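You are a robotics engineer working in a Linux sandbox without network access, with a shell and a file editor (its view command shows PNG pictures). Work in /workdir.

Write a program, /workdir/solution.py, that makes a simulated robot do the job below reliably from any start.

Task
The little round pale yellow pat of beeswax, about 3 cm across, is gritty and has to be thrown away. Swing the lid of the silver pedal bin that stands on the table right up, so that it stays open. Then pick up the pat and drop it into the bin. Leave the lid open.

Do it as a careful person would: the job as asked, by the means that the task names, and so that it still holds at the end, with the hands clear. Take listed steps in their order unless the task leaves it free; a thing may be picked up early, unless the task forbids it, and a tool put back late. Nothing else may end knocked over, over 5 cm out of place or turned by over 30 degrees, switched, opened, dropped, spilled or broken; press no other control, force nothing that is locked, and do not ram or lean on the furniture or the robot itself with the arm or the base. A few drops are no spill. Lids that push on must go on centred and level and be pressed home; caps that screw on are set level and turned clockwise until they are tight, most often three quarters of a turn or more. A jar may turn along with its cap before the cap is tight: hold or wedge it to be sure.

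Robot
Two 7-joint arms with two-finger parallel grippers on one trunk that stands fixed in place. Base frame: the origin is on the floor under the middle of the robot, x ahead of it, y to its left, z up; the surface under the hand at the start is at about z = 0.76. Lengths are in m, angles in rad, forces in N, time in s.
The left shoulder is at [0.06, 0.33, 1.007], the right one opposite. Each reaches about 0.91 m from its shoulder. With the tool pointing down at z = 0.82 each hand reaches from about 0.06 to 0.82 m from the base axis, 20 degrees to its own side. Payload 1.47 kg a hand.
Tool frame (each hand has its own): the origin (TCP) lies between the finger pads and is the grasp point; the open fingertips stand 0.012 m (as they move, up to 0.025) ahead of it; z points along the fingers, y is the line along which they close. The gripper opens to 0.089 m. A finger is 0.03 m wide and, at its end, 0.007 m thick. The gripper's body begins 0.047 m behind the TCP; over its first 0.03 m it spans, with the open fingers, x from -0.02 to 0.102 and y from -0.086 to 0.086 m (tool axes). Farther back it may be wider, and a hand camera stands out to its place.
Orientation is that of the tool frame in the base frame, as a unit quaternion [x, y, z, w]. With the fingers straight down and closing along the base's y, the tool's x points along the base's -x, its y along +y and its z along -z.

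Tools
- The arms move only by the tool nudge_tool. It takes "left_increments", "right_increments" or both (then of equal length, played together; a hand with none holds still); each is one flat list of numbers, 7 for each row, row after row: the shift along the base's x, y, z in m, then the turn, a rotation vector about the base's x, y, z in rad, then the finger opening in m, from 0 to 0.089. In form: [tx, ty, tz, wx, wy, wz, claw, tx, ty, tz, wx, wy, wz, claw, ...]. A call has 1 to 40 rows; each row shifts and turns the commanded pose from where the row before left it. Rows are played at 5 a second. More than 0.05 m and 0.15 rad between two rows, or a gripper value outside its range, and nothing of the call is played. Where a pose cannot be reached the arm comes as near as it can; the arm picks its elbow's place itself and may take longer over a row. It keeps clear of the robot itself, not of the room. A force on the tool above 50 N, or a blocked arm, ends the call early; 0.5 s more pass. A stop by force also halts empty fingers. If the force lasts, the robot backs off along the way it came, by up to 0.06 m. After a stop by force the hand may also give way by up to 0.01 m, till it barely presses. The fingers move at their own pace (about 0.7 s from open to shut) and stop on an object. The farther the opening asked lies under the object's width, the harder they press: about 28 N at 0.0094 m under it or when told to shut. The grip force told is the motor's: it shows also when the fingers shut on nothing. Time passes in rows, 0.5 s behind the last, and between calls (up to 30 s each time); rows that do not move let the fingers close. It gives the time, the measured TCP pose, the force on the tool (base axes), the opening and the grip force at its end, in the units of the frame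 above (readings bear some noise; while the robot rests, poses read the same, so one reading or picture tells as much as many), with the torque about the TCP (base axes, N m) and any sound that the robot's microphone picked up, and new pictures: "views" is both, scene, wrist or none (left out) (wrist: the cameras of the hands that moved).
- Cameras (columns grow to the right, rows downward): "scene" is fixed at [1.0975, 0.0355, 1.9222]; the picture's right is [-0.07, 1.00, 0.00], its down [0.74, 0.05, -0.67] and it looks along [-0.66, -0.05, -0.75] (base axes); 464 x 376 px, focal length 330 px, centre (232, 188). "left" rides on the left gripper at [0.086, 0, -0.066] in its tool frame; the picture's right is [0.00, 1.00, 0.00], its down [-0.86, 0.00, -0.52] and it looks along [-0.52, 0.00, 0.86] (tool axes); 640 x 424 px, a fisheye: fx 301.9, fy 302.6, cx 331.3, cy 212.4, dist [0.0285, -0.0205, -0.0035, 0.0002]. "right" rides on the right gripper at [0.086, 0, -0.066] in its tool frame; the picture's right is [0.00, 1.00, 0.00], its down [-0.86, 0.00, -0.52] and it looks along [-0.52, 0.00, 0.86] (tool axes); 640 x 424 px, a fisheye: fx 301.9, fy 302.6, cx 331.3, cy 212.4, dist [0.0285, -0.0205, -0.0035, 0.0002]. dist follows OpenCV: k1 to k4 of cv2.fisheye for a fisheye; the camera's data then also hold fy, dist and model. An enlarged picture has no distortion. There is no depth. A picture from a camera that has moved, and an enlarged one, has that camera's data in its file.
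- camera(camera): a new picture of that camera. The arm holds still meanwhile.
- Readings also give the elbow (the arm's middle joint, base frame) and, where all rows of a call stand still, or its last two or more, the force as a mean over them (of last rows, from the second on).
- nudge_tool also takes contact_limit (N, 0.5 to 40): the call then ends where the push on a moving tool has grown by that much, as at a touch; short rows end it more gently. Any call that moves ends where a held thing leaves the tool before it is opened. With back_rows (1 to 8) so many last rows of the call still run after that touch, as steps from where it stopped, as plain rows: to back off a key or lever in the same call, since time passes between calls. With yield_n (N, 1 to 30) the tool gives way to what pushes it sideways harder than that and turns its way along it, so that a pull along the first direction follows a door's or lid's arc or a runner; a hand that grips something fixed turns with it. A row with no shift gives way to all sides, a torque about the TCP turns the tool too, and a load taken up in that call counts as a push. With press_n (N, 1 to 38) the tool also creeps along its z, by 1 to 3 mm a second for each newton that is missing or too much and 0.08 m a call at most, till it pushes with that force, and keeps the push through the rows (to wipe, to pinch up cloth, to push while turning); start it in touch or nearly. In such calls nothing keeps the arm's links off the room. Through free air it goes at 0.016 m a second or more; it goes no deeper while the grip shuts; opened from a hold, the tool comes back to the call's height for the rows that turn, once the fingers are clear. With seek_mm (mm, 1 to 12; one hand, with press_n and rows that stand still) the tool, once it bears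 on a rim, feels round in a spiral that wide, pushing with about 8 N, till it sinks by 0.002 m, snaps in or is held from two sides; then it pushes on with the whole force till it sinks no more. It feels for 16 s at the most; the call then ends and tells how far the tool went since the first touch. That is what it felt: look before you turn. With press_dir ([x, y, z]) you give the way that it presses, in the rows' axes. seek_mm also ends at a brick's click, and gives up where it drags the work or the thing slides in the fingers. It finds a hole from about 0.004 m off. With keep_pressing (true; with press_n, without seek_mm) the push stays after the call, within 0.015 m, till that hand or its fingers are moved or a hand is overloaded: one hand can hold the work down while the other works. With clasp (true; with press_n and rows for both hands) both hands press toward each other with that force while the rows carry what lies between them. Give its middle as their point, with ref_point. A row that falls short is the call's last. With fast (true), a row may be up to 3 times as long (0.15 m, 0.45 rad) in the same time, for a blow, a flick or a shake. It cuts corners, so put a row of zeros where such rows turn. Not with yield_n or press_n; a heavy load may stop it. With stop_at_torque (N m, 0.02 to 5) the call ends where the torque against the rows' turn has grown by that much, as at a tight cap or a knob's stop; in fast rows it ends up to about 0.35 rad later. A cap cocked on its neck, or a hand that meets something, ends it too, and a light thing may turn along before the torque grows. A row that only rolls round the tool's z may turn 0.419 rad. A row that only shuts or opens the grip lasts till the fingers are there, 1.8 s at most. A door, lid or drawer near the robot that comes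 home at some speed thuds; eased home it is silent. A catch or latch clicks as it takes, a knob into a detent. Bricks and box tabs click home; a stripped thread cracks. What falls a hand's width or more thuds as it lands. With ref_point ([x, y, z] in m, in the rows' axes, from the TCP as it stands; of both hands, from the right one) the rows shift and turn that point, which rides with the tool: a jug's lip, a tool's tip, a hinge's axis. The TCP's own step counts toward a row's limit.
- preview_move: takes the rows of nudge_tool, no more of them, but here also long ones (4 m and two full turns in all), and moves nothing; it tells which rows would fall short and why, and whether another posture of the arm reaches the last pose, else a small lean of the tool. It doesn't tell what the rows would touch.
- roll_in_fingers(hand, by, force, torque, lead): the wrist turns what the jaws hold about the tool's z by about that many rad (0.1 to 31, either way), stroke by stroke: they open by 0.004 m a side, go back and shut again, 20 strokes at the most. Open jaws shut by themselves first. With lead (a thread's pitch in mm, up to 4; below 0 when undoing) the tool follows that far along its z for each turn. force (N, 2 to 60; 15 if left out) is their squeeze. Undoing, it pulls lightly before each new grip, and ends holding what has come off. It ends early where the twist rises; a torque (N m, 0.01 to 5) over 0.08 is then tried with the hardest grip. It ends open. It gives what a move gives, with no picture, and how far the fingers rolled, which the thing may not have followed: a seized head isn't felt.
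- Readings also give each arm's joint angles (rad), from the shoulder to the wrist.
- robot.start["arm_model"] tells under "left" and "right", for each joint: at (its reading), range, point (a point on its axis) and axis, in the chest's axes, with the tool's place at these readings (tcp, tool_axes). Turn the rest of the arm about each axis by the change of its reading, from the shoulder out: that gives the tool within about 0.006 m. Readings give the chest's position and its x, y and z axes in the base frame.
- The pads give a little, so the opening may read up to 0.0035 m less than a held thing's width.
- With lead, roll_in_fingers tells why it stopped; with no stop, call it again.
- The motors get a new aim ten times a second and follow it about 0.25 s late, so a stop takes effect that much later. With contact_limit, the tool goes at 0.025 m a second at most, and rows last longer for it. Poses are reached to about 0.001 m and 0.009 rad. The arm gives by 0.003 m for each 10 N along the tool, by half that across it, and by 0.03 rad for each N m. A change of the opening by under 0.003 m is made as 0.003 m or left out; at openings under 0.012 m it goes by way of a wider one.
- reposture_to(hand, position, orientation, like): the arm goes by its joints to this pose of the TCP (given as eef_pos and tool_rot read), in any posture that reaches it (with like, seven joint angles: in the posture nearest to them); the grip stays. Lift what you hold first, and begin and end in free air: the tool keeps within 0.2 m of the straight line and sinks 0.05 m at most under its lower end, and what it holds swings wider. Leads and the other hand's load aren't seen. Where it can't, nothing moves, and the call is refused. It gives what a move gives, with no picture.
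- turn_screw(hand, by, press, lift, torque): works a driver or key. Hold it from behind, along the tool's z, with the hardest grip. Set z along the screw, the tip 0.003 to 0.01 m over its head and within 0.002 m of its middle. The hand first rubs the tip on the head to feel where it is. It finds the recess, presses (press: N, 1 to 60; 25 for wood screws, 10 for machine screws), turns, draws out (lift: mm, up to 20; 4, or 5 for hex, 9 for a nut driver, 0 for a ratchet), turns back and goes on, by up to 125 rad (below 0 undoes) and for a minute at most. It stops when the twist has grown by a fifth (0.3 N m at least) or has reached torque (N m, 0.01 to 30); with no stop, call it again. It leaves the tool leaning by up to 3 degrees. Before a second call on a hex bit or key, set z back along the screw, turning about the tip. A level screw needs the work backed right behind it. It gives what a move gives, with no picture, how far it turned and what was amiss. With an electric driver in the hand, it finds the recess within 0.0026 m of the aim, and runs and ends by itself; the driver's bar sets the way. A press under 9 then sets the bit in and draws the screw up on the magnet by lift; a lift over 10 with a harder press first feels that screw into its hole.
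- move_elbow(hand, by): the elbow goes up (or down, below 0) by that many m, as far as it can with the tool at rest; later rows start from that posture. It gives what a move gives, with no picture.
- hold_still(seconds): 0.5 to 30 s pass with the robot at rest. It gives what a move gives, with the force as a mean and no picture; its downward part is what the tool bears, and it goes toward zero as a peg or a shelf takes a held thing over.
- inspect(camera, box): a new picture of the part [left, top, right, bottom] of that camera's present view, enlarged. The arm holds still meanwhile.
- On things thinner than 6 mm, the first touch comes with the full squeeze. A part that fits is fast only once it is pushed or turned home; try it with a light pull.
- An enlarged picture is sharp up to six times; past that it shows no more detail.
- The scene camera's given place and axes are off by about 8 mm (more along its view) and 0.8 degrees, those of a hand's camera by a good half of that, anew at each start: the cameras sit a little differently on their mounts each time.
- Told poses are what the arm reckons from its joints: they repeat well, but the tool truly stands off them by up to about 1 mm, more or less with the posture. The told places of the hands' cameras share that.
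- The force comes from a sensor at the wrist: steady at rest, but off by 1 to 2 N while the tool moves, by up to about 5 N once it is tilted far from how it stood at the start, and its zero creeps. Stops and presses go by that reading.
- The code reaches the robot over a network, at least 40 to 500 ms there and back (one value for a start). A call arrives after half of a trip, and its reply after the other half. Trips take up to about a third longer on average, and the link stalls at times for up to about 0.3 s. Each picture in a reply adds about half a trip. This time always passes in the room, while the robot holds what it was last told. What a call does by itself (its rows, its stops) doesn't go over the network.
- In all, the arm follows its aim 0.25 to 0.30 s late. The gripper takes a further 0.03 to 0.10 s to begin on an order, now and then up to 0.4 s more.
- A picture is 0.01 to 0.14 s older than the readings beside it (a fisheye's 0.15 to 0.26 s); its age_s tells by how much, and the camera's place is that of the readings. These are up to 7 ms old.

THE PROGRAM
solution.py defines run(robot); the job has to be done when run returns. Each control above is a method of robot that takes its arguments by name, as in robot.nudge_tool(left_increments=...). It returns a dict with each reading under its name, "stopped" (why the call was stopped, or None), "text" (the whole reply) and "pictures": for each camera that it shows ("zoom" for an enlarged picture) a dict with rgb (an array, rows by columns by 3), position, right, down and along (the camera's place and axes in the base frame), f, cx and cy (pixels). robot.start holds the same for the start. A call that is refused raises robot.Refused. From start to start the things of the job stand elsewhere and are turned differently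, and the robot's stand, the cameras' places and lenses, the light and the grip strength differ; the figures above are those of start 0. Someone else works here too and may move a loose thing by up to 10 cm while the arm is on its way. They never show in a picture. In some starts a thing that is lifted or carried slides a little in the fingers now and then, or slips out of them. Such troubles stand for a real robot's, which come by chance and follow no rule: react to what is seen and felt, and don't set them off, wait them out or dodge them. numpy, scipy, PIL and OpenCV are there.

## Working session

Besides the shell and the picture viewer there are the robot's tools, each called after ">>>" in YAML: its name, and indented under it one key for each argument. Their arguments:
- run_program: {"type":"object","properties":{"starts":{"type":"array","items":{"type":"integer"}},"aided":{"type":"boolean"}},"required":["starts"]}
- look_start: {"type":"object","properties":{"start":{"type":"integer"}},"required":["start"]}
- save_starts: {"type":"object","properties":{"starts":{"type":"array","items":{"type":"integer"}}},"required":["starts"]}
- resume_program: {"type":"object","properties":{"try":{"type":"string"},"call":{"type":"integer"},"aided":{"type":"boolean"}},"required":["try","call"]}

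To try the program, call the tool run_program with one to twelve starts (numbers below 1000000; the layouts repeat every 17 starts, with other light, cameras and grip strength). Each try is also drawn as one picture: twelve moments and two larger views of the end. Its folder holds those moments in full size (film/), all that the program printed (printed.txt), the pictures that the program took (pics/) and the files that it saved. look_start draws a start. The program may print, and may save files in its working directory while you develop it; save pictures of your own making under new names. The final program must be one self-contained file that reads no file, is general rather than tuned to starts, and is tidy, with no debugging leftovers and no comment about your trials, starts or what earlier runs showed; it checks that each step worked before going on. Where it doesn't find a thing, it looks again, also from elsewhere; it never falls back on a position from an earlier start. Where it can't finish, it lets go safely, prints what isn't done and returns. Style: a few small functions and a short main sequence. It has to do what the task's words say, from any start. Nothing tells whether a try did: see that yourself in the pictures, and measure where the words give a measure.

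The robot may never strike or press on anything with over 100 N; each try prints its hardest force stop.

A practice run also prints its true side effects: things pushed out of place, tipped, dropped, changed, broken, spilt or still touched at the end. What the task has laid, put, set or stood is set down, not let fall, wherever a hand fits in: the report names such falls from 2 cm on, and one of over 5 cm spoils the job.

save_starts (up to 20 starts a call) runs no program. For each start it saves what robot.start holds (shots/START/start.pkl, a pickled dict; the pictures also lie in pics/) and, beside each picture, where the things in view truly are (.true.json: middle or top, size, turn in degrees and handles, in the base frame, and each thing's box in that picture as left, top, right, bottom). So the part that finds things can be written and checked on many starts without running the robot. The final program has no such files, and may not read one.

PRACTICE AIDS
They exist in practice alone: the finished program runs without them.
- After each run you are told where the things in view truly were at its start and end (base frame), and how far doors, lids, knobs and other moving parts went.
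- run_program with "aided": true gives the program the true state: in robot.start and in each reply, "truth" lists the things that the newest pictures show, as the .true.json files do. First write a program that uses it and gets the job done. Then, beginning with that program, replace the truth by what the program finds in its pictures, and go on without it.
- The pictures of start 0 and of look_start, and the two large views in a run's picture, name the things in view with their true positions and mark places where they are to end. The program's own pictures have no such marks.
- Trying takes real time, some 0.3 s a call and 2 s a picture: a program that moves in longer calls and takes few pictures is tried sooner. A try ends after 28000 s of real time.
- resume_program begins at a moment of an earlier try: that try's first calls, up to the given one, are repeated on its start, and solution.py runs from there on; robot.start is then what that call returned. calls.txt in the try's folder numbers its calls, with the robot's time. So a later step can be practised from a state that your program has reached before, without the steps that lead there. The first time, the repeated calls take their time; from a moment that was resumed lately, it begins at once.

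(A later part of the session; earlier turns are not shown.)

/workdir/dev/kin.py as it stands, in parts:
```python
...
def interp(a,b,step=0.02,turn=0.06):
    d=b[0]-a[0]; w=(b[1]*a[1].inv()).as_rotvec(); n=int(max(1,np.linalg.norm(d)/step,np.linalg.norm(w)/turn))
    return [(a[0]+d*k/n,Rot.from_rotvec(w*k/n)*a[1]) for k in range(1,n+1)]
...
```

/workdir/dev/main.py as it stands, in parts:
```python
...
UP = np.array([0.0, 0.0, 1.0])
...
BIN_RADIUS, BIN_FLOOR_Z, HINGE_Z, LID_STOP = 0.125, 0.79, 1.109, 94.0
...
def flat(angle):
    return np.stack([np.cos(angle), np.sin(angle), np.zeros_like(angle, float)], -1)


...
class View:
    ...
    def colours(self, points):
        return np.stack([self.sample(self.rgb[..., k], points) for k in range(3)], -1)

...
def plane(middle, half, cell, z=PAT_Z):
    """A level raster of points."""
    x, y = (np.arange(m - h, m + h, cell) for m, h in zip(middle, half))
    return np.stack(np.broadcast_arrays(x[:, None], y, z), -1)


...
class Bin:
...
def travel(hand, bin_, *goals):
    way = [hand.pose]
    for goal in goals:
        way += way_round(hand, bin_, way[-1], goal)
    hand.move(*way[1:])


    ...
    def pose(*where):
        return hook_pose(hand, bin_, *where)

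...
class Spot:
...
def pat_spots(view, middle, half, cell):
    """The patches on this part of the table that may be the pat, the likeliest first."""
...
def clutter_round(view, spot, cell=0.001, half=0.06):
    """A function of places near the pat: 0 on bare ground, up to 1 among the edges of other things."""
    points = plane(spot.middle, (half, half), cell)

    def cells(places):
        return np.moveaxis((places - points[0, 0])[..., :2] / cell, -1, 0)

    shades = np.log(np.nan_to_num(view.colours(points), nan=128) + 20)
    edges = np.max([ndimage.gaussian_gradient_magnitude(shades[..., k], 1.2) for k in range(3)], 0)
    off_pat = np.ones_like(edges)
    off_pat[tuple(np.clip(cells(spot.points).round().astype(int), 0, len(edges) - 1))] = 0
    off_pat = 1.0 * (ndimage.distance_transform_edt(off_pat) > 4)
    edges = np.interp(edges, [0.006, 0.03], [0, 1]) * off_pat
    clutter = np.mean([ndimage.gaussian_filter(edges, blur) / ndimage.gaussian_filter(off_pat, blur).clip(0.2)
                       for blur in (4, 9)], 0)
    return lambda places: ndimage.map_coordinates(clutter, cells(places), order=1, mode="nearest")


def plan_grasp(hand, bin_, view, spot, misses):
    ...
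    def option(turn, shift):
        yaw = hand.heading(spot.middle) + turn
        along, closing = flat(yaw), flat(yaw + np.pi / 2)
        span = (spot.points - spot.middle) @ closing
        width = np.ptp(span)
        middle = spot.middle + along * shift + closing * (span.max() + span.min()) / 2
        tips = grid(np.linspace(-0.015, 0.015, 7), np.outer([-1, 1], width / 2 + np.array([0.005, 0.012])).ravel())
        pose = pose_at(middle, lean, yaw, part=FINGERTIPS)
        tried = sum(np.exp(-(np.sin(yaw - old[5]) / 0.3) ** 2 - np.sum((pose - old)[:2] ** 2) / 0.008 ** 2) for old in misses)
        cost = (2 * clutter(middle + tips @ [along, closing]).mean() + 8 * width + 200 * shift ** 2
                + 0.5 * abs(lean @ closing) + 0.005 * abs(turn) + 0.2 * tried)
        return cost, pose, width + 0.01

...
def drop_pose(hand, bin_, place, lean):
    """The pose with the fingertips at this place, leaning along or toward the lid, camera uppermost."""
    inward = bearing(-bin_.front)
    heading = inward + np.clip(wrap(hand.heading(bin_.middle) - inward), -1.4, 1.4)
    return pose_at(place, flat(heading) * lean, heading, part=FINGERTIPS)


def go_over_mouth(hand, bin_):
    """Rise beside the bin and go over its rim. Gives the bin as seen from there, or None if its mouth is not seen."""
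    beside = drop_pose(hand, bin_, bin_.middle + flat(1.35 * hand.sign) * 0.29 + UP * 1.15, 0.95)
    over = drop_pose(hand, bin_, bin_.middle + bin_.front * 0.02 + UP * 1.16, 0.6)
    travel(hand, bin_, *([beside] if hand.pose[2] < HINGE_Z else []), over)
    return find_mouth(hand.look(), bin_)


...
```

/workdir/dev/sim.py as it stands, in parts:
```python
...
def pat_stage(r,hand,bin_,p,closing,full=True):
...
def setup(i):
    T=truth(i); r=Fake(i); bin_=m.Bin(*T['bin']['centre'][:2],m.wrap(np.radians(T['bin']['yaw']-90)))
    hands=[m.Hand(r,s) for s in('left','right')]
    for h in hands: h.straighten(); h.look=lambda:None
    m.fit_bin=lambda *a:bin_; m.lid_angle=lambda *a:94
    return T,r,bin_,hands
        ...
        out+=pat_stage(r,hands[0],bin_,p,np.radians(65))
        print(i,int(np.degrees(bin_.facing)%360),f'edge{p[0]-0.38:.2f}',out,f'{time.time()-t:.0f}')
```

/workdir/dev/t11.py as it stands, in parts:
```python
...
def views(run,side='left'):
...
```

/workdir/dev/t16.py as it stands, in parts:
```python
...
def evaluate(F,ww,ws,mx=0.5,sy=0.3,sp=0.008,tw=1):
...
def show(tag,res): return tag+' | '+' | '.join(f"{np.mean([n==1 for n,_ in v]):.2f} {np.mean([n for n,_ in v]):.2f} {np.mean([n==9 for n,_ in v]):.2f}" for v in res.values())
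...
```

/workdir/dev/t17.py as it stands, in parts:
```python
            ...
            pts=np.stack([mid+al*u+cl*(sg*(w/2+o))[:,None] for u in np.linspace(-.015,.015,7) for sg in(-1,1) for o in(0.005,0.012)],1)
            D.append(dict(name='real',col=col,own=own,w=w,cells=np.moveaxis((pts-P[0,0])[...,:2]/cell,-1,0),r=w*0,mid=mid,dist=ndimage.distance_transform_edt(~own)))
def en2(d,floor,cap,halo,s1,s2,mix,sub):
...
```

```bash
cd /workdir && cat dev/t15.py; cat dev/t13.py dev/t11.py dev/t10.py
```

```text
from t11 import *
import os
CELL=0.0005
def height(p):
    x=p[...,0]+0.04*p[...,1]; y=p[...,1]-0.035*p[...,0]
    d=np.minimum.reduce([x+0.0395,0.068-x,y+0.031,0.195-y])
    h=np.where(d<0,-0.005,np.clip(1.1*(0.0135-d),0,0.012))
    X,Y=p[...,0],p[...,1]
    for x0,x1,y0,y1,z in((0.018,0.05,0.024,0.078,0.022),(-0.028,0.02,0.094,0.125,0.035),(0.03,0.087,0.082,0.145,0.01)):
        h=np.where((X>x0)&(X<x1)&(Y>y0)&(Y<y1),z,h)
    return h
def build():
    B=[]
    for run in ['008_start2','009_start0','009_start1','009_start3','009_start11','009_start13']:
        for n,v,r,T in views(run):
            if 0.93<v.position[2]<0.98: break
        c=np.array(T['pat of beeswax'][0]); sp=m.pat_spots(v,c,(0.16,0.16),0.0006)[0]; c=sp.middle
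        P=m.plane(c,(0.2,0.2),CELL); col=v.colours(P); bad=np.isnan(col[...,0])
        idx=ndimage.distance_transform_edt(bad,return_indices=True)[1]; col=col[tuple(idx)]
        own=np.zeros(bad.shape,bool); own[tuple(np.round((sp.points-P[0,0])[:,:2]/CELL).astype(int).T)]=True; own=ndimage.binary_closing(own,iterations=2)
        dist=ndimage.distance_transform_edt(~own)*CELL
        # take out the pat and its halo
        ring=(P[...,1]>c[1])&(P[...,0]<c[0]+0.012)&(P[...,0]>c[0]-0.02)
        g=col.mean(2); ds=np.arange(0.002,0.016,0.001); prof=np.array([np.median(g[ring&(abs(dist-d)<0.0006)]) for d in ds]); prof/=prof[-1]
        halo=np.interp(dist,ds,prof); bg=col/halo[...,None]
        inp=cv2.inpaint(np.clip(bg,0,255).astype(np.uint8),(dist<0.004).astype(np.uint8),5,cv2.INPAINT_TELEA).astype(np.float32)
        bg=np.where((dist<0.004)[...,None],cv2.GaussianBlur(inp,(0,0),2),bg)
        B.append((bg,col,dist,ds,prof,sp.points-sp.middle))
    return B
if os.path.exists('dev/bg.pkl'): B=pickle.load(open('dev/bg.pkl','rb'))
else: B=build(); pickle.dump(B,open('dev/bg.pkl','wb'))
ORG=np.array([0.70,0.22,0])
class Fake:
    def __init__(s,k,pos,ang):
        s.b=B[k]; s.pos=np.r_[pos,0]; s.R=Rot.from_rotvec([0,0,ang])
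        s.points=s.R.apply(s.b[5])+s.pos+ORG+[0,0,0.768]; s.middle=s.points.mean(0)
    def colours(s,P):
        bg,col,dist,ds,prof,_=s.b; p=P-ORG; q=s.R.inv().apply((p-s.pos).reshape(-1,3)).reshape(p.shape)
        f=lambda im,p:ndimage.map_coordinates(im,np.moveaxis((p[...,:2]+0.2)/CELL,-1,0),order=1,mode='nearest')
        d=f(dist,q); w=np.clip((0.003-d)/0.001,0,1)[...,None]
        return w*np.stack([f(col[...,k],q) for k in range(3)],-1)+(1-w)*np.stack([f(bg[...,k],p) for k in range(3)],-1)*np.interp(d,ds,prof)[...,None]
def cases():
    rng=np.random.default_rng(0); out={'corner':[],'corner turned':[],'in dish':[],'outside':[]}
    for k in range(6):
        for j in range(4): out['corner'].append(Fake(k,rng.normal(0,0.001,2)*(j>0),0))
    for name,n in(('corner turned',24),('in dish',48),('outside',48)):
        while len(out[name])<n:
            pos=rng.uniform(-0.004,0.004,2) if name=='corner turned' else rng.uniform([-0.075,-0.055],[0.1,0.1])
            f=Fake(rng.integers(6),pos,rng.uniform(0,6.28)); h=height(f.points-ORG)
            if np.ptp(h)<0.001 and abs(h[0]-(-0.005 if name=='outside' else 0))<0.001: out[name].append(f)
    return out
class H:
    shoulder=np.array([0.06,0.33,1.007]); sign=1
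    heading=m.Hand.heading
def rise(f,pose,claw):
    tips=pose[:3]+m.rotation_of(pose).apply(m.FINGERTIPS); al,cl=m.flat(pose[5]),m.flat(pose[5]+np.pi/2)
    pts=tips+m.grid(np.linspace(-.015,.015,7),[-claw/2-.007,-claw/2,claw/2,claw/2+.007])@[al,cl]
    return (height(pts-ORG).max()-height(f.pos))*1000
if __name__=='__main__':
    C=cases(); ims=[]
    for name in C:
        ims.append(np.hstack([f.colours(m.plane(f.middle,(0.06,0.06),0.0006))[::-1][:200,:200] for f in C[name][::4][:6]]))
    Image.fromarray(np.clip(np.vstack(ims),0,255).astype(np.uint8)).save('pics/a.png')
from t11 import *
import types
def old_views(run,side='left'):
    return views(run,side)
class H:
    shoulder=np.array([0.06,0.33,1.007]); sign=1
    heading=m.Hand.heading
def wall(p):  # height of the dish wall / block over the floor, relative to the pat's first place
    h=np.maximum(1.1*(-0.0175-p[:,1]),1.1*(-0.0255-p[:,0]-0.04*p[:,1])).clip(0,0.012)
    return np.where((p[:,0]>0.018)&(p[:,1]>0.024),0.022,h)
ims=[]
for run in ['008_start2','009_start0','009_start1','009_start3','009_start11','009_start13']:
    first=True
    for n,v,r,T in views(run):
        if 0.93<v.position[2]<0.98:
            c=np.array(T['pat of beeswax'][0])
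            sp=m.pat_spots(v,c,(0.16,0.16),0.0006)[0]
            b=m.Bin(*T['bin'][0][:2],np.radians(T['bin'][1]-90))
            misses=[]; out=[]
            for k in range(3):
                pose,claw=m.plan_grasp(H(),b,v,sp,misses); misses.append(pose)
                tips=pose[:3]+m.rotation_of(pose).apply(m.FINGERTIPS); al,cl=m.flat(pose[5]),m.flat(pose[5]+np.pi/2)
                pts=tips+m.grid(np.linspace(-.015,.015,7),[-claw/2-.007,-claw/2,claw/2,claw/2+.007])@[al,cl]
                out.append((int(np.degrees(pose[5])%180),round(float((tips-sp.middle)@al*np.sign(al[1]))*1000,1),round(claw*1000,1),round(wall(pts-sp.middle).max()*1000,1)))
                if k==0: P0=pts
            print(run,n,c,round(sp.misfit,1),[tuple(map(float,o)) for o in out])
            if first or run.startswith('008') and n>60:
                P=m.plane(c,(0.06,0.06),0.00035); col=np.nan_to_num(v.colours(P)); cl_=m.clutter_round(v,sp)(P)
                col=col.astype(np.uint8)
                for p in P0: cv2.circle(col,(int((p[1]-P[0,0,1])/0.00035),int((p[0]-P[0,0,0])/0.00035)),2,(0,0,255),-1)
                ims.append(col[::-1][:342,:342])
            first=False
Image.fromarray(np.vstack([np.hstack(ims[k:k+4]) for k in range(0,8,4)])).save('pics/a.png')
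import sys,pickle,numpy as np,cv2
sys.path.insert(0,'dev')
import main as m
m.dbg=lambda *a:None
from PIL import Image
from scipy import ndimage
from scipy.spatial.transform import Rotation as Rot
def views(run,side='left'):
    start,LOG=pickle.load(open(f'/workdir/runs/{run}/log.pkl','rb'))
    R=Rot.from_quat(start[side+'_tool_rot'])
    mount=m.mount_error(start['pictures'][side],np.array(start[side+'_eef_pos']),R,start[side+'_width'])
    out=[]
    last=start
    for n,name,r,T in LOG:
        if side+'_tool_rot' in r: last=r
        if side in r['pictures']:
            out.append((n,m.View(r['pictures'][side],Rot.from_quat(last[side+'_tool_rot']).apply(mount)),last,T))
    return out
if __name__=='__main__':
    ims=[]
    for run in ['008_start2','009_start0','009_start1','009_start3','009_start11','009_start13']:
        for n,v,r,T in views(run):
            if 0.93<v.position[2]<0.98:
                c=np.array(T['pat of beeswax'][0])
                P=m.plane(c,(0.06,0.06),0.00035)
                col=np.nan_to_num(v.colours(P))
                P2=m.plane(c,(0.06,0.06),0.001)
                colours = np.log(np.nan_to_num(v.colours(P2), nan=128) + 20)
                e=np.max([ndimage.gaussian_gradient_magnitude(colours[...,k], 1) for k in range(3)],0)
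                e=cv2.resize(np.clip(e/0.04,0,1)*255,col.shape[:2],interpolation=cv2.INTER_NEAREST)
                ims.append(np.hstack([col,np.dstack([e]*3)])[::-1].astype(np.uint8)); break
    Image.fromarray(np.vstack([np.hstack(ims[k:k+2]) for k in range(0,6,2)])).save('pics/a.png')
import sys,time,pickle,json,types; sys.path.insert(0,'/workdir/dev')
import main; from main import *
from t5 import truth
main.dbg=lambda *a:None
E=[];O=[]
for i in range(77):
    s=pickle.load(open(f'/workdir/shots/{i}/start.pkl','rb')); T=truth(i); p=np.array(T['pat of beeswax']['centre'])
    for side in ['left','right']:
        sp=pat_spots(View(s['pictures'][side])); ok=[x for x in sp if np.linalg.norm(x.middle-p)<0.03]
        if side=='left':
            if ok: E.append([*ok[0].traits,ok[0].misfit,sp.index(ok[0])])
            else: print('miss',i)
        O+=[(i,side,(x.middle-p)[:2].round(2).tolist(),x.traits.round(2).tolist(),round(x.misfit,1)) for x in sp if x not in ok]
print(np.percentile(E,[0,5,50,95,100],axis=0).round(2)); print(len(O))
for o in sorted(O,key=lambda o:o[-1])[:14]: print(o)
```

```bash
cd /workdir && python - <<'EOF'
import re
s=open('dev/main.py').read()
a=s.index('    shades = np.log(np.nan_to_num(view.colours(points), nan=128) + 20)')
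b=s.index('    return lambda places: ndimage.map_coordinates(clutter')
s=s[:a]+'''    def edges(shade):
        shadow = ndimage.median(shade, np.minimum(distance.round().astype(int), 16), range(17))
        return ndimage.gaussian_gradient_magnitude(shade - np.interp(distance, range(17), shadow), 1.2)

    off_pat = np.ones(points.shape[:2])
    off_pat[tuple(np.clip(cells(spot.points).round().astype(int), 0, len(points) - 1))] = 0
    distance = ndimage.gaussian_filter(ndimage.distance_transform_edt(off_pat), 1.5)
    shades = np.log(np.nan_to_num(view.colours(points), nan=128) + 20)
    around = 1.0 * (distance > 6)
    busy = np.interp(np.max([edges(shades[..., k]) for k in range(3)], 0), [0.006, 0.02], [0, 1]) * around
    clutter = sum(share * ndimage.gaussian_filter(busy, blur) / ndimage.gaussian_filter(around, blur).clip(0.2)
                  for share, blur in ((0.25, 3), (0.75, 9)))
'''+s[b:]
s=s.replace("cost = (2 * clutter(middle + tips @ [along, closing]).mean() + 8 * width + 200 * shift ** 2","cost = (4 * np.mean(clutter(middle + tips @ [along, closing]) ** 2) + 15 * width + 200 * shift ** 2")
open('dev/main.py','w').write(s)
EOF
export MALLOC_MMAP_THRESHOLD_=1000000000 MALLOC_TRIM_THRESHOLD_=1000000000 OMP_NUM_THREADS=1
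python dev/t13.py
```

```text
008_start2 26 [0.669 0.273 0.769] 0.6 [(52.0, 8.0, 30.4, 1.9), (63.0, 8.0, 30.9, 0.0), (40.0, 4.0, 31.2, 7.5)]
008_start2 47 [0.669 0.273 0.769] 0.6 [(51.0, 8.0, 30.4, 1.9), (63.0, 8.0, 31.2, 0.0), (40.0, 4.0, 31.2, 7.5)]
008_start2 68 [0.526 0.302 0.764] 0.4 [(107.0, -0.0, 29.9, 4.0), (13.0, 2.0, 35.2, 10.6), (82.0, 8.0, 31.8, 0.0)]
008_start2 89 [0.609 0.301 0.765] 0.6 [(105.0, -8.0, 36.7, 12.0), (71.0, 8.0, 37.1, 1.1), (96.0, -8.0, 36.0, 9.1)]
009_start0 31 [0.719 0.173 0.769] 0.7 [(55.0, 8.0, 30.5, 1.0), (43.0, 8.0, 30.6, 3.9), (66.0, 8.0, 31.7, 0.0)]
009_start0 52 [0.719 0.171 0.769] 0.7 [(55.0, 8.0, 30.3, 1.0), (43.0, 6.0, 30.3, 5.2), (66.0, 8.0, 31.5, 0.0)]
009_start0 72 [0.622 0.162 0.764] 0.5 [(28.0, -8.0, 31.0, 12.0), (11.0, 6.0, 29.6, 6.3), (57.0, -4.0, 35.1, 12.0)]
009_start1 27 [0.769 0.173 0.769] 0.6 [(56.0, 8.0, 30.1, 0.5), (44.0, 4.0, 30.0, 6.5), (73.0, 4.0, 32.7, 0.0)]
009_start1 48 [0.773 0.17  0.769] 0.6 [(61.0, 8.0, 30.8, 0.0), (75.0, 4.0, 33.1, 0.0), (44.0, 4.0, 30.0, 6.6)]
009_start1 69 [0.773 0.17  0.769] 0.6 [(61.0, 8.0, 30.8, 0.0), (44.0, 4.0, 30.4, 6.7), (75.0, 4.0, 33.1, 0.0)]
009_start3 31 [0.719 0.123 0.769] 1.1 [(51.0, 8.0, 30.4, 2.1), (68.0, 4.0, 32.3, 1.4), (34.0, 2.0, 32.2, 9.6)]
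009_start3 52 [0.719 0.123 0.769] 1.1 [(51.0, 8.0, 30.6, 2.2), (68.0, 4.0, 32.2, 1.3), (34.0, 2.0, 32.2, 9.6)]
009_start11 46 [0.769 0.123 0.769] 0.8 [(60.0, 8.0, 31.0, 0.0), (75.0, 8.0, 33.2, 0.0), (46.0, 8.0, 30.1, 3.1)]
009_start13 27 [0.719 0.223 0.769] 0.7 [(59.0, 8.0, 30.8, 0.0), (76.0, 6.0, 33.6, 0.0), (42.0, 8.0, 30.7, 4.2)]
009_start13 48 [0.718 0.222 0.769] 0.7 [(59.0, 8.0, 30.7, 0.0), (44.0, 8.0, 30.0, 3.5), (76.0, 8.0, 33.6, 0.0)]
```

View /workdir/pics/a.png

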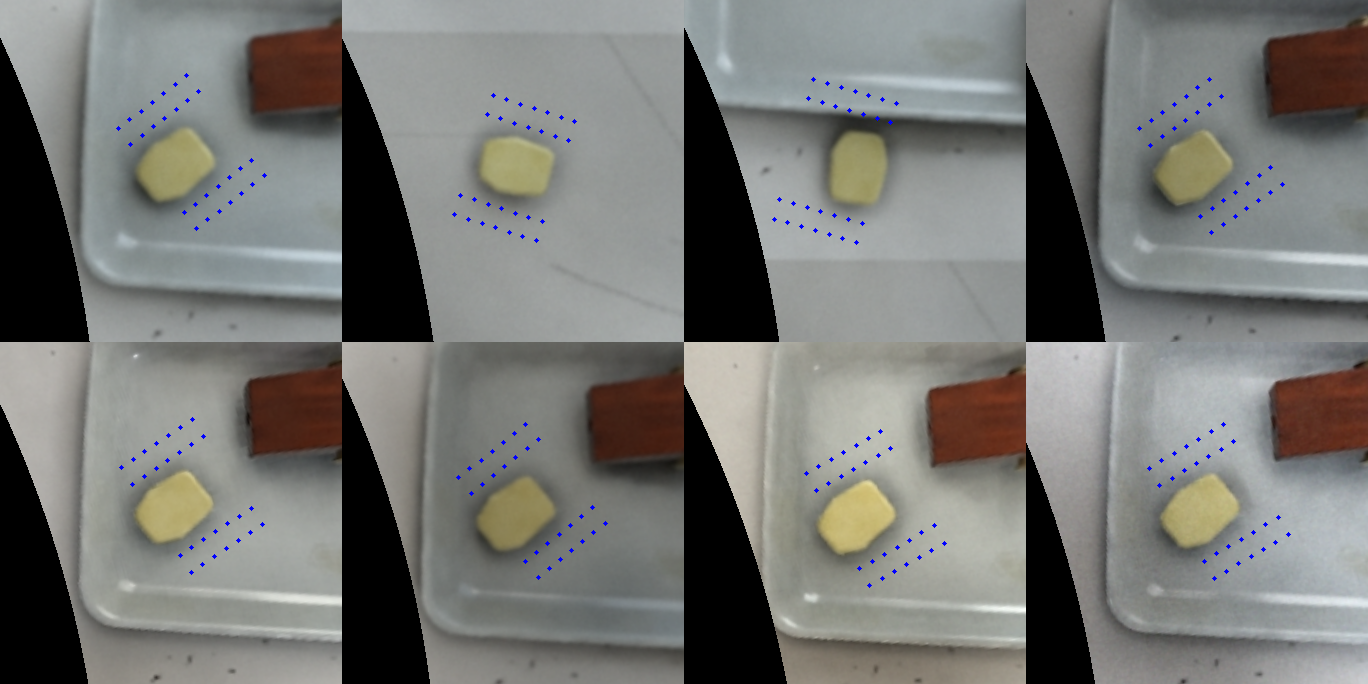

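```bash
cd /workdir && export MALLOC_MMAP_THRESHOLD_=1000000000 MALLOC_TRIM_THRESHOLD_=1000000000 OMP_NUM_THREADS=1 && cat > dev/t19.py <<'EOF'
from t11 import *
ims=[]
for run,call in(('008_start2',89),('009_start0',72),('008_start2',68),('009_start0',31)):
    for n,v,r,T in views(run):
        if n==call:
            c=np.array(T['pat of beeswax'][0]); sp=m.pat_spots(v,c,(0.16,0.16),0.0006)[0]
            P=m.plane(sp.middle,(0.06,0.06),0.00035); col=np.nan_to_num(v.colours(P)); cl=m.clutter_round(v,sp)(P)
            ims.append(np.vstack([col[::-1][:342,:342],np.dstack([cl[::-1][:342,:342]*255]*3)]))
Image.fromarray(np.clip(np.hstack(ims),0,255).astype(np.uint8)).save('pics/a.png')
EOF
python dev/t19.py
```

```text
(no output)
```

View /workdir/pics/a.png

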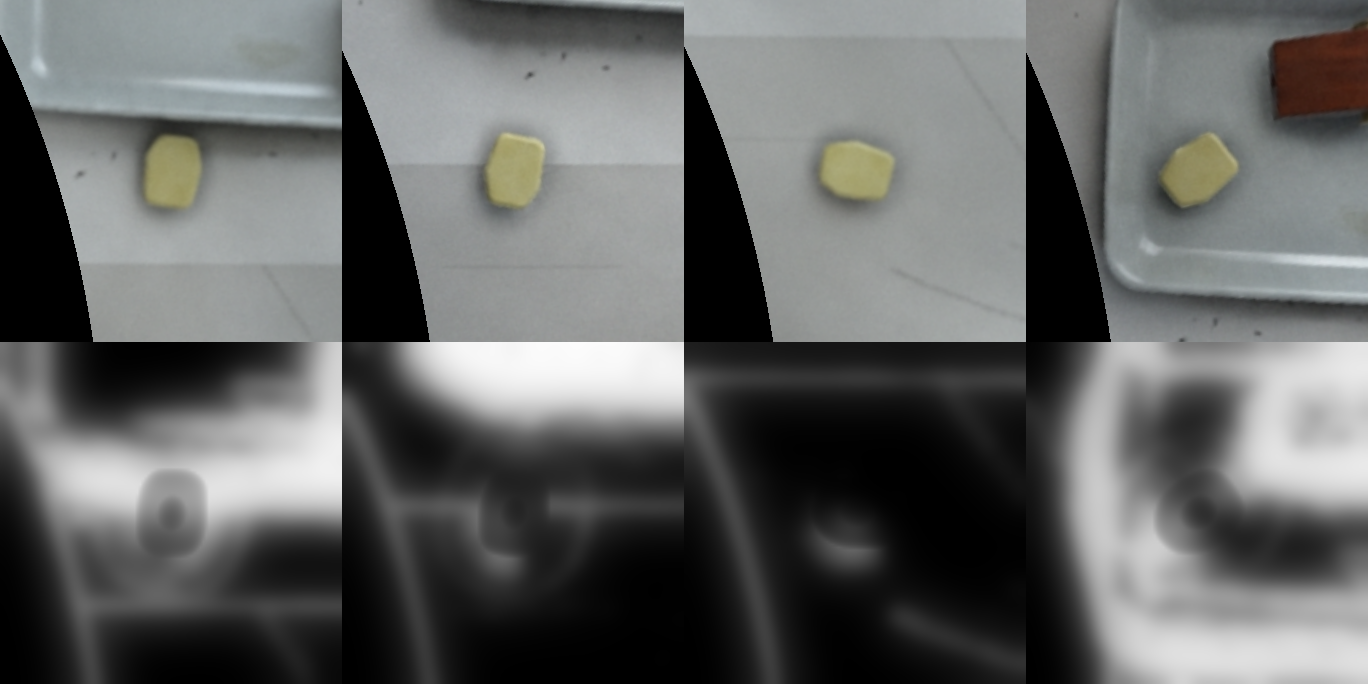

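```bash
cd /workdir && cat dev/t16.py
```

```text
from t15 import *
import itertools
C=cases(); cell=0.001
OPT=m.grid(np.radians(np.arange(0,180,6)),np.linspace(-0.008,0.008,9))
D=[]
for name in C:
    for f in C[name]:
        P=m.plane(f.middle,(0.06,0.06),cell); col=f.colours(P)
        own=np.zeros(P.shape[:2],bool); own[tuple(np.round((f.points-P[0,0])[:,:2]/cell).astype(int).T)]=True
        al,cl=m.flat(OPT[:,0]),m.flat(OPT[:,0]+np.pi/2); span=cl@(f.points-f.middle).T; w=np.ptp(span,1)
        mid=f.middle+al*OPT[:,1:]+cl*((span.max(1)+span.min(1))/2)[:,None]
        a=np.linspace(-.015,.015,7)
        pts=np.stack([mid+al*u+cl*(sg*(w/2+o))[:,None] for u in a for sg in(-1,1) for o in(0.005,0.012)],1)
        r=(height(pts-ORG).max(1)-height(f.pos))*1000
        D.append(dict(name=name,col=col,own=own,w=w,cells=np.moveaxis((pts-P[0,0])[...,:2]/cell,-1,0),r=r,mid=mid))
def grad(d):
    sh=np.log(d['col']+20); return np.max([ndimage.gaussian_gradient_magnitude(sh[...,k],1.2) for k in range(3)],0)
for d in D: d['g']=grad(d); d['dist']=ndimage.distance_transform_edt(~d['own'])
def energy(d,floor,cap,halo,sig):
    e=np.clip((d['g']-floor)/(cap-floor),0,1); k=(d['dist']>halo)*1.0
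    return ndimage.gaussian_filter(e*k,sig)/ndimage.gaussian_filter(k,sig).clip(0.2)
def ridge(d,lo,halo,sig):
    sh=cv2.GaussianBlur(np.log(d['col']+20).astype(np.float32),(0,0),1)
    e=(cv2.Canny(np.clip(sh*100-300,0,255).astype(np.uint8),lo,2*lo,L2gradient=True)>0)&(d['dist']>halo)
    return ndimage.gaussian_filter(e*4.0,sig)
def near(d,lo,halo,lam):
    sh=cv2.GaussianBlur(np.log(d['col']+20).astype(np.float32),(0,0),1)
    e=(cv2.Canny(np.clip(sh*100-300,0,255).astype(np.uint8),lo,2*lo,L2gradient=True)>0)&(d['dist']>halo)
    return np.exp(-ndimage.distance_transform_edt(~e)/lam)*0.6
def evaluate(F,ww,ws,mx=0.5,sy=0.3,sp=0.008,tw=1):
    res={}
    for d,b in zip(D,F):
        cost=mx*b.max(1)+(1-mx)*b.mean(1)*2+ww*d['w']+ws*OPT[:,1]**2
        n=9; first=None
        for t in range(8):
            i=cost.argmin(); first=d['r'][i] if first is None else first
            if d['r'][i]<=3+t*0.7: n=t+1; break
            cost=cost+tw*np.exp(-(np.sin(OPT[:,0]-OPT[i,0])/sy)**2-np.sum((d['mid']-d['mid'][i])**2,1)/sp**2)
        res.setdefault(d['name'],[]).append((n,first))
    return res
def show(tag,res): return tag+' | '+' | '.join(f"{np.mean([n==1 for n,_ in v]):.2f} {np.mean([n for n,_ in v]):.2f} {np.mean([n==9 for n,_ in v]):.2f}" for v in res.values())
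if __name__=='__main__':
    print({n:np.mean([d['r'].min()<=3 for d in D if d['name']==n]).round(2) for n in C})
    R=[]
    V=[(energy,a) for a in itertools.product([0.005,0.012],[0.03,0.06],[5,8],[4,7,10])]+[(ridge,a) for a in itertools.product([12,20,30],[3,5],[4,7,10])]+[(near,a) for a in itertools.product([20,30,40],[4,6],[8,16])]
    for fn,a in V:
        F=[ndimage.map_coordinates(fn(d,*a),d['cells'],order=1,mode='nearest') for d in D]
        for ww,ws,mx in itertools.product([3,10],[100,500],[0.3,1]):
            res=evaluate(F,ww,ws,mx); sc=sum(np.mean([n for n,_ in v])*k for v,k in zip(res.values(),(3,1,1,1)))
            R.append((sc,show(f'{fn.__name__}{a} {ww} {ws} {mx}',res)))
    R.sort()
    for fn in('energy','ridge','near'):
        for r in [r for r in R if r[1].startswith(fn)][:7]: print(round(r[0],2),r[1])
```

```bash
cd /workdir && export MALLOC_MMAP_THRESHOLD_=1000000000 MALLOC_TRIM_THRESHOLD_=1000000000 OMP_NUM_THREADS=1 && python - <<'EOF'
s=open('dev/t17.py').read()
s=s[:s.index('R=[]\n')]
s=s.replace("r=w*0,mid=mid","r=np.where(((pts-f.middle)[...,0]+0.035*(pts-f.middle)[...,1]).max(1)>(0.0175 if call==89 else 1),12,0),mid=mid")
s+='''
def en3(d,knee,top,s1,s2,mix):
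    en2(d,0.006,0.02,6,3,9,0.25,1); g=d[('G',1)]; k=(d['dist']>6)*1.0
    e=np.interp(g,[0.006,0.02,top],[0,1,knee])
    f=lambda s:ndimage.gaussian_filter(e*k,s)/ndimage.gaussian_filter(k,s).clip(0.2)
    return mix*f(s1)+(1-mix)*f(s2)
R=[]
for a in itertools.product([1,1.5,2,3],[0.05,0.1],[3],[9],[0.25,0.5]):
    F=[ndimage.map_coordinates(en3(d,*a),d['cells'],order=1,mode='nearest') for d in D]
    for ww,ws,pw,tw,sy in itertools.product([15,30],[200],[2],[0.2,0.5,1],[0.3,0.5]):
        G=[f**pw*pw for f in F]
        res=evaluate(G,ww,ws,0,tw=tw,sy=sy); sc=sum(np.mean([n for n,_ in v])*k for v,k in zip(res.values(),(3,1,1,1,1)))
        R.append((sc,show(f'{a} {ww} {tw} {sy}',res)))
R.sort()
for r in R[:16]+[r for r in R if r[1].startswith('(1, 0.05, 3, 9, 0.25) 15')]: print(round(r[0],2),r[1])
'''
open('dev/t20.py','w').write(s)
EOF
time python dev/t20.py
```

```text
8.26 (3, 0.1, 3, 9, 0.5) 15 0.5 0.5 | 1.00 1.00 0.00 | 0.83 1.30 0.00 | 0.79 1.38 0.00 | 0.89 1.57 0.06 | 1.00 1.00 0.00
8.33 (3, 0.1, 3, 9, 0.5) 15 0.5 0.3 | 1.00 1.00 0.00 | 0.83 1.35 0.00 | 0.79 1.41 0.00 | 0.89 1.57 0.06 | 1.00 1.00 0.00
8.35 (3, 0.1, 3, 9, 0.5) 30 0.5 0.3 | 1.00 1.00 0.00 | 0.74 1.48 0.00 | 0.79 1.32 0.00 | 0.89 1.55 0.06 | 1.00 1.00 0.00
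8.39 (3, 0.1, 3, 9, 0.5) 15 0.2 0.3 | 1.00 1.00 0.00 | 0.83 1.30 0.00 | 0.79 1.47 0.00 | 0.89 1.62 0.06 | 1.00 1.00 0.00
8.43 (3, 0.1, 3, 9, 0.5) 30 0.2 0.3 | 1.00 1.00 0.00 | 0.74 1.43 0.00 | 0.79 1.44 0.00 | 0.89 1.55 0.06 | 1.00 1.00 0.00
8.49 (3, 0.1, 3, 9, 0.5) 30 0.5 0.5 | 1.00 1.00 0.00 | 0.74 1.52 0.00 | 0.79 1.41 0.00 | 0.89 1.55 0.06 | 1.00 1.00 0.00
8.56 (3, 0.1, 3, 9, 0.5) 30 0.2 0.5 | 1.00 1.00 0.00 | 0.74 1.57 0.00 | 0.79 1.44 0.00 | 0.89 1.55 0.06 | 1.00 1.00 0.00
8.63 (3, 0.1, 3, 9, 0.5) 15 1 0.5 | 1.00 1.00 0.00 | 0.83 1.70 0.00 | 0.79 1.44 0.00 | 0.89 1.49 0.04 | 1.00 1.00 0.00
8.63 (2, 0.1, 3, 9, 0.5) 30 0.5 0.5 | 1.00 1.00 0.00 | 0.65 1.65 0.00 | 0.76 1.53 0.00 | 0.94 1.45 0.04 | 1.00 1.00 0.00
8.64 (3, 0.1, 3, 9, 0.5) 15 0.2 0.5 | 1.00 1.00 0.00 | 0.83 1.48 0.00 | 0.79 1.59 0.00 | 0.89 1.57 0.06 | 1.00 1.00 0.00
8.68 (2, 0.1, 3, 9, 0.5) 30 0.2 0.3 | 1.00 1.00 0.00 | 0.65 1.61 0.00 | 0.76 1.56 0.03 | 0.94 1.51 0.06 | 1.00 1.00 0.00
8.74 (3, 0.1, 3, 9, 0.5) 15 1 0.3 | 1.00 1.00 0.00 | 0.83 1.61 0.04 | 0.79 1.56 0.00 | 0.89 1.57 0.06 | 1.00 1.00 0.00
8.76 (2, 0.1, 3, 9, 0.5) 30 0.2 0.5 | 1.00 1.00 0.00 | 0.65 1.78 0.00 | 0.76 1.47 0.03 | 0.94 1.51 0.06 | 1.00 1.00 0.00
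8.86 (2, 0.1, 3, 9, 0.25) 30 0.5 0.3 | 1.00 1.00 0.00 | 0.70 1.70 0.00 | 0.74 1.68 0.03 | 0.91 1.49 0.04 | 1.00 1.00 0.00
8.88 (2, 0.1, 3, 9, 0.25) 30 0.2 0.3 | 1.00 1.00 0.00 | 0.70 1.57 0.00 | 0.74 1.76 0.03 | 0.91 1.55 0.06 | 1.00 1.00 0.00
8.92 (3, 0.1, 3, 9, 0.5) 30 1 0.5 | 1.00 1.00 0.00 | 0.74 2.04 0.04 | 0.79 1.38 0.00 | 0.89 1.49 0.04 | 1.00 1.00 0.00
9.78 (1, 0.05, 3, 9, 0.25) 15 0.5 0.3 | 1.00 1.00 0.00 | 0.74 1.70 0.04 | 0.68 1.97 0.03 | 0.87 1.45 0.02 | 0.67 1.67 0.00
9.79 (1, 0.05, 3, 9, 0.25) 15 1 0.3 | 1.00 1.00 0.00 | 0.74 1.65 0.04 | 0.68 2.09 0.06 | 0.87 1.38 0.02 | 0.67 1.67 0.00
10.0 (1, 0.05, 3, 9, 0.25) 15 0.2 0.5 | 1.00 1.00 0.00 | 0.74 1.52 0.00 | 0.68 1.97 0.03 | 0.87 1.51 0.04 | 0.67 2.00 0.00
10.02 (1, 0.05, 3, 9, 0.25) 15 0.2 0.3 | 1.00 1.00 0.00 | 0.74 1.35 0.00 | 0.68 1.85 0.03 | 0.87 1.49 0.04 | 0.67 2.33 0.00
10.06 (1, 0.05, 3, 9, 0.25) 15 0.5 0.5 | 1.00 1.00 0.00 | 0.74 2.22 0.04 | 0.68 1.88 0.00 | 0.87 1.30 0.00 | 0.67 1.67 0.00
10.07 (1, 0.05, 3, 9, 0.25) 15 1 0.5 | 1.00 1.00 0.00 | 0.74 1.96 0.00 | 0.68 2.09 0.03 | 0.87 1.36 0.02 | 0.67 1.67 0.00
real	0m22.368s
user	0m19.531s
sys	0m2.800s
```

```bash
cd /workdir && export MALLOC_MMAP_THRESHOLD_=1000000000 MALLOC_TRIM_THRESHOLD_=1000000000 OMP_NUM_THREADS=1 && sed -i 's/itertools.product(\[1,1.5,2,3\],\[0.05,0.1\],\[3\],\[9\],\[0.25,0.5\])/itertools.product([3,4,6],[0.1,0.2],[2,3,4],[9],[0.5,0.75])/; s/itertools.product(\[15,30\],\[200\],\[2\],\[0.2,0.5,1\],\[0.3,0.5\])/itertools.product([15,30],[200],[2],[0.4],[0.4])/' dev/t20.py && python dev/t20.py
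```

```text
8.25 (3, 0.2, 4, 9, 0.5) 15 0.4 0.4 | 1.00 1.00 0.00 | 0.83 1.30 0.00 | 0.74 1.41 0.00 | 0.89 1.53 0.04 | 1.00 1.00 0.00
8.39 (3, 0.1, 3, 9, 0.5) 15 0.4 0.4 | 1.00 1.00 0.00 | 0.83 1.35 0.00 | 0.79 1.47 0.00 | 0.89 1.57 0.06 | 1.00 1.00 0.00
8.39 (3, 0.2, 4, 9, 0.75) 15 0.4 0.4 | 1.00 1.00 0.00 | 0.74 1.39 0.00 | 0.74 1.47 0.00 | 0.91 1.53 0.04 | 1.00 1.00 0.00
8.44 (4, 0.2, 3, 9, 0.75) 15 0.4 0.4 | 1.00 1.00 0.00 | 0.70 1.48 0.00 | 0.79 1.38 0.00 | 0.89 1.57 0.06 | 1.00 1.00 0.00
8.46 (3, 0.2, 3, 9, 0.75) 15 0.4 0.4 | 1.00 1.00 0.00 | 0.70 1.52 0.00 | 0.79 1.38 0.00 | 0.91 1.55 0.06 | 1.00 1.00 0.00
8.46 (3, 0.1, 4, 9, 0.75) 15 0.4 0.4 | 1.00 1.00 0.00 | 0.83 1.39 0.00 | 0.79 1.47 0.00 | 0.89 1.60 0.06 | 1.00 1.00 0.00
8.47 (4, 0.2, 3, 9, 0.75) 30 0.4 0.4 | 1.00 1.00 0.00 | 0.61 1.52 0.00 | 0.79 1.41 0.00 | 0.91 1.53 0.06 | 1.00 1.00 0.00
8.48 (3, 0.2, 3, 9, 0.5) 15 0.4 0.4 | 1.00 1.00 0.00 | 0.74 1.48 0.00 | 0.76 1.47 0.00 | 0.91 1.53 0.04 | 1.00 1.00 0.00
8.5 (4, 0.2, 4, 9, 0.75) 15 0.4 0.4 | 1.00 1.00 0.00 | 0.78 1.35 0.00 | 0.74 1.47 0.00 | 0.87 1.68 0.06 | 1.00 1.00 0.00
8.52 (4, 0.1, 2, 9, 0.5) 15 0.4 0.4 | 1.00 1.00 0.00 | 0.83 1.35 0.00 | 0.79 1.53 0.00 | 0.87 1.64 0.06 | 1.00 1.00 0.00
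8.52 (3, 0.2, 4, 9, 0.75) 30 0.4 0.4 | 1.00 1.00 0.00 | 0.61 1.57 0.00 | 0.76 1.44 0.00 | 0.91 1.51 0.04 | 1.00 1.00 0.00
8.52 (4, 0.2, 3, 9, 0.5) 30 0.4 0.4 | 1.00 1.00 0.00 | 0.74 1.57 0.00 | 0.74 1.44 0.00 | 0.91 1.51 0.04 | 1.00 1.00 0.00
8.53 (3, 0.1, 3, 9, 0.5) 30 0.4 0.4 | 1.00 1.00 0.00 | 0.74 1.57 0.00 | 0.79 1.41 0.00 | 0.89 1.55 0.06 | 1.00 1.00 0.00
8.54 (6, 0.1, 3, 9, 0.75) 15 0.4 0.4 | 1.00 1.00 0.00 | 0.78 1.39 0.00 | 0.82 1.38 0.00 | 0.85 1.77 0.06 | 1.00 1.00 0.00
8.56 (4, 0.2, 4, 9, 0.75) 30 0.4 0.4 | 1.00 1.00 0.00 | 0.65 1.57 0.00 | 0.76 1.44 0.00 | 0.89 1.55 0.06 | 1.00 1.00 0.00
8.57 (3, 0.1, 3, 9, 0.75) 15 0.4 0.4 | 1.00 1.00 0.00 | 0.74 1.61 0.00 | 0.79 1.38 0.00 | 0.89 1.57 0.06 | 1.00 1.00 0.00
```

```bash
cd /workdir && export MALLOC_MMAP_THRESHOLD_=1000000000 MALLOC_TRIM_THRESHOLD_=1000000000 OMP_NUM_THREADS=1 && python - <<'EOF'
s=open('dev/main.py').read()
s=s.replace("[0.006, 0.02], [0, 1]) * around","[0.006, 0.02, 0.1], [0, 1, 3]) * around")
s=s.replace('''    clutter = sum(share * ndimage.gaussian_filter(busy, blur) / ndimage.gaussian_filter(around, blur).clip(0.2)
                  for share, blur in ((0.25, 3), (0.75, 9)))''','''    clutter = np.mean([ndimage.gaussian_filter(busy, blur) / ndimage.gaussian_filter(around, blur).clip(0.2)
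                       for blur in (3, 9)], 0)''')
s=s.replace("0 on bare ground, up to 1 among","0 on bare ground, 1 or more among")
s=s.replace("(np.sin(yaw - old[5]) / 0.3)","(np.sin(yaw - old[5]) / 0.4)").replace("+ 0.2 * tried)","+ 0.4 * tried)")
s=s.replace('''    beside = drop_pose(hand, bin_, bin_.middle + flat(1.35 * hand.sign) * 0.29 + UP * 1.15, 0.95)
    over = drop_pose(hand, bin_, bin_.middle + bin_.front * 0.02 + UP * 1.16, 0.6)
    travel(hand, bin_, *([beside] if hand.pose[2] < HINGE_Z else []), over)
''','''    beside = drop_pose(hand, bin_, bin_.middle + flat(1.35 * hand.sign) * 0.29 + UP * 1.15, LEAN1)
    over = [drop_pose(hand, bin_, bin_.middle + bin_.front * 0.02 + UP * 1.16, lean) for lean in (LEAN2, 0.6)]
    travel(hand, bin_, *([beside, *over] if hand.pose[2] < HINGE_Z else over[1:]))
''')
open('dev/main.py','w').write(s)
EOF
python dev/t13.py | cut -c1-130
cat > dev/t21.py <<'EOF'
from sim import *
for m.LEAN1,m.LEAN2 in ((0.95,0.6),(1.15,1.0),(1.15,1.15)):
  print(m.LEAN1,m.LEAN2)
  for i in range(17):
    T,r,bin_,hands=setup(i)
    p=np.array(T['pat of beeswax']['centre']); p[2]=0.768
    out=pat_stage(r,hands[0],bin_,p,np.radians(60),False)
    print(i,int(np.degrees(bin_.facing)%360),f'edge{p[0]-0.38:.2f}',out[out.index('carry'):])
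EOF
cd dev && python t21.py
```

```text
008_start2 26 [0.669 0.273 0.769] 0.6 [(54.0, 8.0, 30.4, 1.3), (63.0, 2.0, 30.9, 4.6), (46.0, 8.0, 30.4, 3.3)]
008_start2 47 [0.669 0.273 0.769] 0.6 [(54.0, 8.0, 30.4, 1.2), (63.0, 2.0, 31.2, 4.6), (40.0, 6.0, 31.2, 6.1)]
008_start2 68 [0.526 0.302 0.764] 0.4 [(13.0, 2.0, 35.2, 10.6), (71.0, -0.0, 33.8, 4.8), (136.0, 2.0, 33.7, 9.4)]
008_start2 89 [0.609 0.301 0.765] 0.6 [(14.0, -8.0, 30.3, 10.7), (14.0, -8.0, 30.3, 10.7), (108.0, -8.0, 36.9, 12.0)]
009_start0 31 [0.719 0.173 0.769] 0.7 [(55.0, 8.0, 30.5, 1.0), (49.0, 8.0, 30.2, 2.5), (66.0, 0.0, 31.7, 5.9)]
009_start0 52 [0.719 0.171 0.769] 0.7 [(55.0, 8.0, 30.3, 1.0), (49.0, 8.0, 30.0, 2.4), (66.0, 2.0, 31.5, 3.9)]
009_start0 72 [0.622 0.162 0.764] 0.5 [(57.0, -4.0, 35.1, 12.0), (23.0, -8.0, 30.3, 12.0), (105.0, 8.0, 35.5, 4.6)]
009_start1 27 [0.769 0.173 0.769] 0.6 [(56.0, 8.0, 30.1, 0.5), (44.0, 4.0, 30.0, 6.5), (75.0, 2.0, 33.0, 1.0)]
009_start1 48 [0.773 0.17  0.769] 0.6 [(61.0, 8.0, 30.8, 0.0), (75.0, 2.0, 33.1, 1.1), (44.0, 4.0, 30.0, 6.6)]
009_start1 69 [0.773 0.17  0.769] 0.6 [(61.0, 8.0, 30.8, 0.0), (75.0, 2.0, 33.1, 1.1), (44.0, 4.0, 30.4, 6.7)]
009_start3 31 [0.719 0.123 0.769] 1.1 [(53.0, 8.0, 30.5, 1.5), (70.0, 0.0, 32.7, 4.8), (34.0, 2.0, 32.2, 9.6)]
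009_start3 52 [0.719 0.123 0.769] 1.1 [(53.0, 8.0, 30.6, 1.5), (70.0, -0.0, 32.5, 4.7), (34.0, 2.0, 32.2, 9.6)]
009_start11 46 [0.769 0.123 0.769] 0.8 [(60.0, 8.0, 31.0, 0.0), (46.0, 8.0, 30.1, 3.1), (77.0, 2.0, 33.6, 0.6)]
009_start13 27 [0.719 0.223 0.769] 0.7 [(59.0, 8.0, 30.8, 0.0), (79.0, 2.0, 34.0, 0.6), (42.0, 8.0, 30.7, 4.2)]
009_start13 48 [0.718 0.222 0.769] 0.7 [(59.0, 8.0, 30.7, 0.0), (44.0, 8.0, 30.0, 3.5), (82.0, 2.0, 34.4, 0.4)]
0.95 0.6
0 116 edge0.34 carry 7s mg0.99(j4) j3 1.5 arm0.171 hand0.042 x0.50 
1 196 edge0.39 carry 7s mg0.91(j4) j3 1.4 arm0.106 hand0.041 x0.48 
2 259 edge0.29 carry 8s mg0.49(j4) j3 1.1 arm0.038 hand0.027 x0.30 
3 118 edge0.34 carry 7s mg0.97(j4) j3 1.3 arm0.124 hand0.042 x0.49 
4 188 edge0.34 carry 7s mg1.06(j4) j3 1.3 arm0.111 hand0.042 x0.52 
5 103 edge0.34 carry 7s mg0.94(j4) j3 1.2 arm0.207 hand0.042 x0.49 
6 162 edge0.39 carry 7s mg0.89(j4) j3 1.9 arm0.201 hand0.042 x0.52 
7 114 edge0.34 carry 7s mg0.92(j4) j3 1.3 arm0.208 hand0.042 x0.46 
8 137 edge0.34 carry 7s mg0.94(j4) j3 1.2 arm0.202 hand0.042 x0.48 
9 258 edge0.34 carry 8s mg0.57(j4) j3 1.4 arm0.042 hand0.026 x0.35 
10 235 edge0.34 carry 7s mg0.67(j4) j3 1.6 arm0.137 hand0.028 x0.41 
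11 252 edge0.39 carry 8s mg0.62(j4) j3 1.3 arm0.047 hand0.025 x0.38 
12 221 edge0.34 carry 8s mg0.80(j4) j3 1.5 arm0.133 hand0.028 x0.42 
13 149 edge0.34 carry 7s mg0.98(j4) j3 1.5 arm0.208 hand0.042 x0.49 
14 254 edge0.34 carry 8s mg0.55(j4) j3 1.7 arm0.051 hand0.027 x0.33 
15 178 edge0.39 carry 7s mg0.90(j4) j3 1.4 arm0.182 hand0.042 x0.53 
16 160 edge0.39 carry 7s mg0.90(j4) j3 1.3 arm0.131 hand0.042 x0.50 
1.15 1.0
0 116 edge0.34 carry 8s mg0.87(j4) j3 1.4 arm0.168 hand0.038 x0.50 
1 196 edge0.39 carry 8s mg0.84(j4) j3 1.3 arm0.110 hand0.037 x0.48 
2 259 edge0.29 carry 9s mg0.26(j4) j3 1.1 arm0.039 hand0.025 x0.34 
3 118 edge0.34 carry 8s mg0.85(j4) j3 1.3 arm0.124 hand0.037 x0.49 
4 188 edge0.34 carry 8s mg0.99(j4) j3 1.7 arm0.112 hand0.037 x0.51 
5 103 edge0.34 carry 8s mg0.82(j4) j3 1.2 arm0.167 hand0.038 x0.49 
6 162 edge0.39 carry 8s mg0.89(j4) j3 1.6 arm0.169 hand0.037 x0.52 
7 114 edge0.34 carry 8s mg0.80(j4) j3 1.3 arm0.169 hand0.038 x0.46 
8 137 edge0.34 carry 8s mg0.82(j4) j3 1.3 arm0.170 hand0.037 x0.48 
9 258 edge0.34 carry 9s mg0.36(j4) j3 1.8 arm0.043 hand0.025 x0.38 
10 235 edge0.34 carry 9s mg0.54(j4) j3 1.4 arm0.144 hand0.027 x0.43 
11 252 edge0.39 carry 8s mg0.46(j4) j3 2.0 arm0.044 hand0.025 x0.40 
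12 221 edge0.34 carry 9s mg0.68(j4) j3 1.4 arm0.142 hand0.029 x0.43 
13 149 edge0.34 carry 8s mg0.86(j4) j3 1.4 arm0.170 hand0.037 x0.49 
14 254 edge0.34 carry 9s mg0.34(j4) j3 1.6 arm0.053 hand0.026 x0.37 
15 178 edge0.39 carry 8s mg0.91(j4) j3 1.4 arm0.168 hand0.037 x0.53 
16 160 edge0.39 carry 8s mg0.87(j4) j3 1.3 arm0.131 hand0.037 x0.50 
1.15 1.15
0 116 edge0.34 carry 8s mg0.86(j4) j3 1.4 arm0.160 hand0.036 x0.50 
1 196 edge0.39 carry 8s mg0.82(j4) j3 1.3 arm0.110 hand0.035 x0.48 
2 259 edge0.29 carry 9s mg0.21(j4) j3 1.1 arm0.039 hand0.026 x0.33 
3 118 edge0.34 carry 8s mg0.84(j4) j3 1.3 arm0.124 hand0.036 x0.49 
4 188 edge0.34 carry 8s mg0.98(j4) j3 1.8 arm0.112 hand0.035 x0.51 
5 103 edge0.34 carry 8s mg0.80(j4) j3 1.2 arm0.158 hand0.036 x0.49 
6 162 edge0.39 carry 8s mg0.89(j4) j3 1.6 arm0.160 hand0.035 x0.52 
7 114 edge0.34 carry 8s mg0.79(j4) j3 1.3 arm0.160 hand0.036 x0.46 
8 137 edge0.34 carry 8s mg0.81(j4) j3 1.3 arm0.162 hand0.036 x0.48 
9 258 edge0.34 carry 9s mg0.34(j4) j3 1.8 arm0.043 hand0.026 x0.38 
10 235 edge0.34 carry 9s mg0.52(j4) j3 1.4 arm0.134 hand0.028 x0.43 
11 252 edge0.39 carry 9s mg0.38(j4) j3 2.0 arm0.044 hand0.026 x0.42 
12 221 edge0.34 carry 9s mg0.64(j4) j3 1.4 arm0.142 hand0.029 x0.44 
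13 149 edge0.34 carry 8s mg0.85(j4) j3 1.4 arm0.161 hand0.035 x0.48 
14 254 edge0.34 carry 9s mg0.30(j4) j3 1.6 arm0.053 hand0.025 x0.37 
15 178 edge0.39 carry 8s mg0.91(j4) j3 1.4 arm0.160 hand0.035 x0.53 
16 160 edge0.39 carry 8s mg0.85(j4) j3 1.3 arm0.131 hand0.035 x0.50 
```

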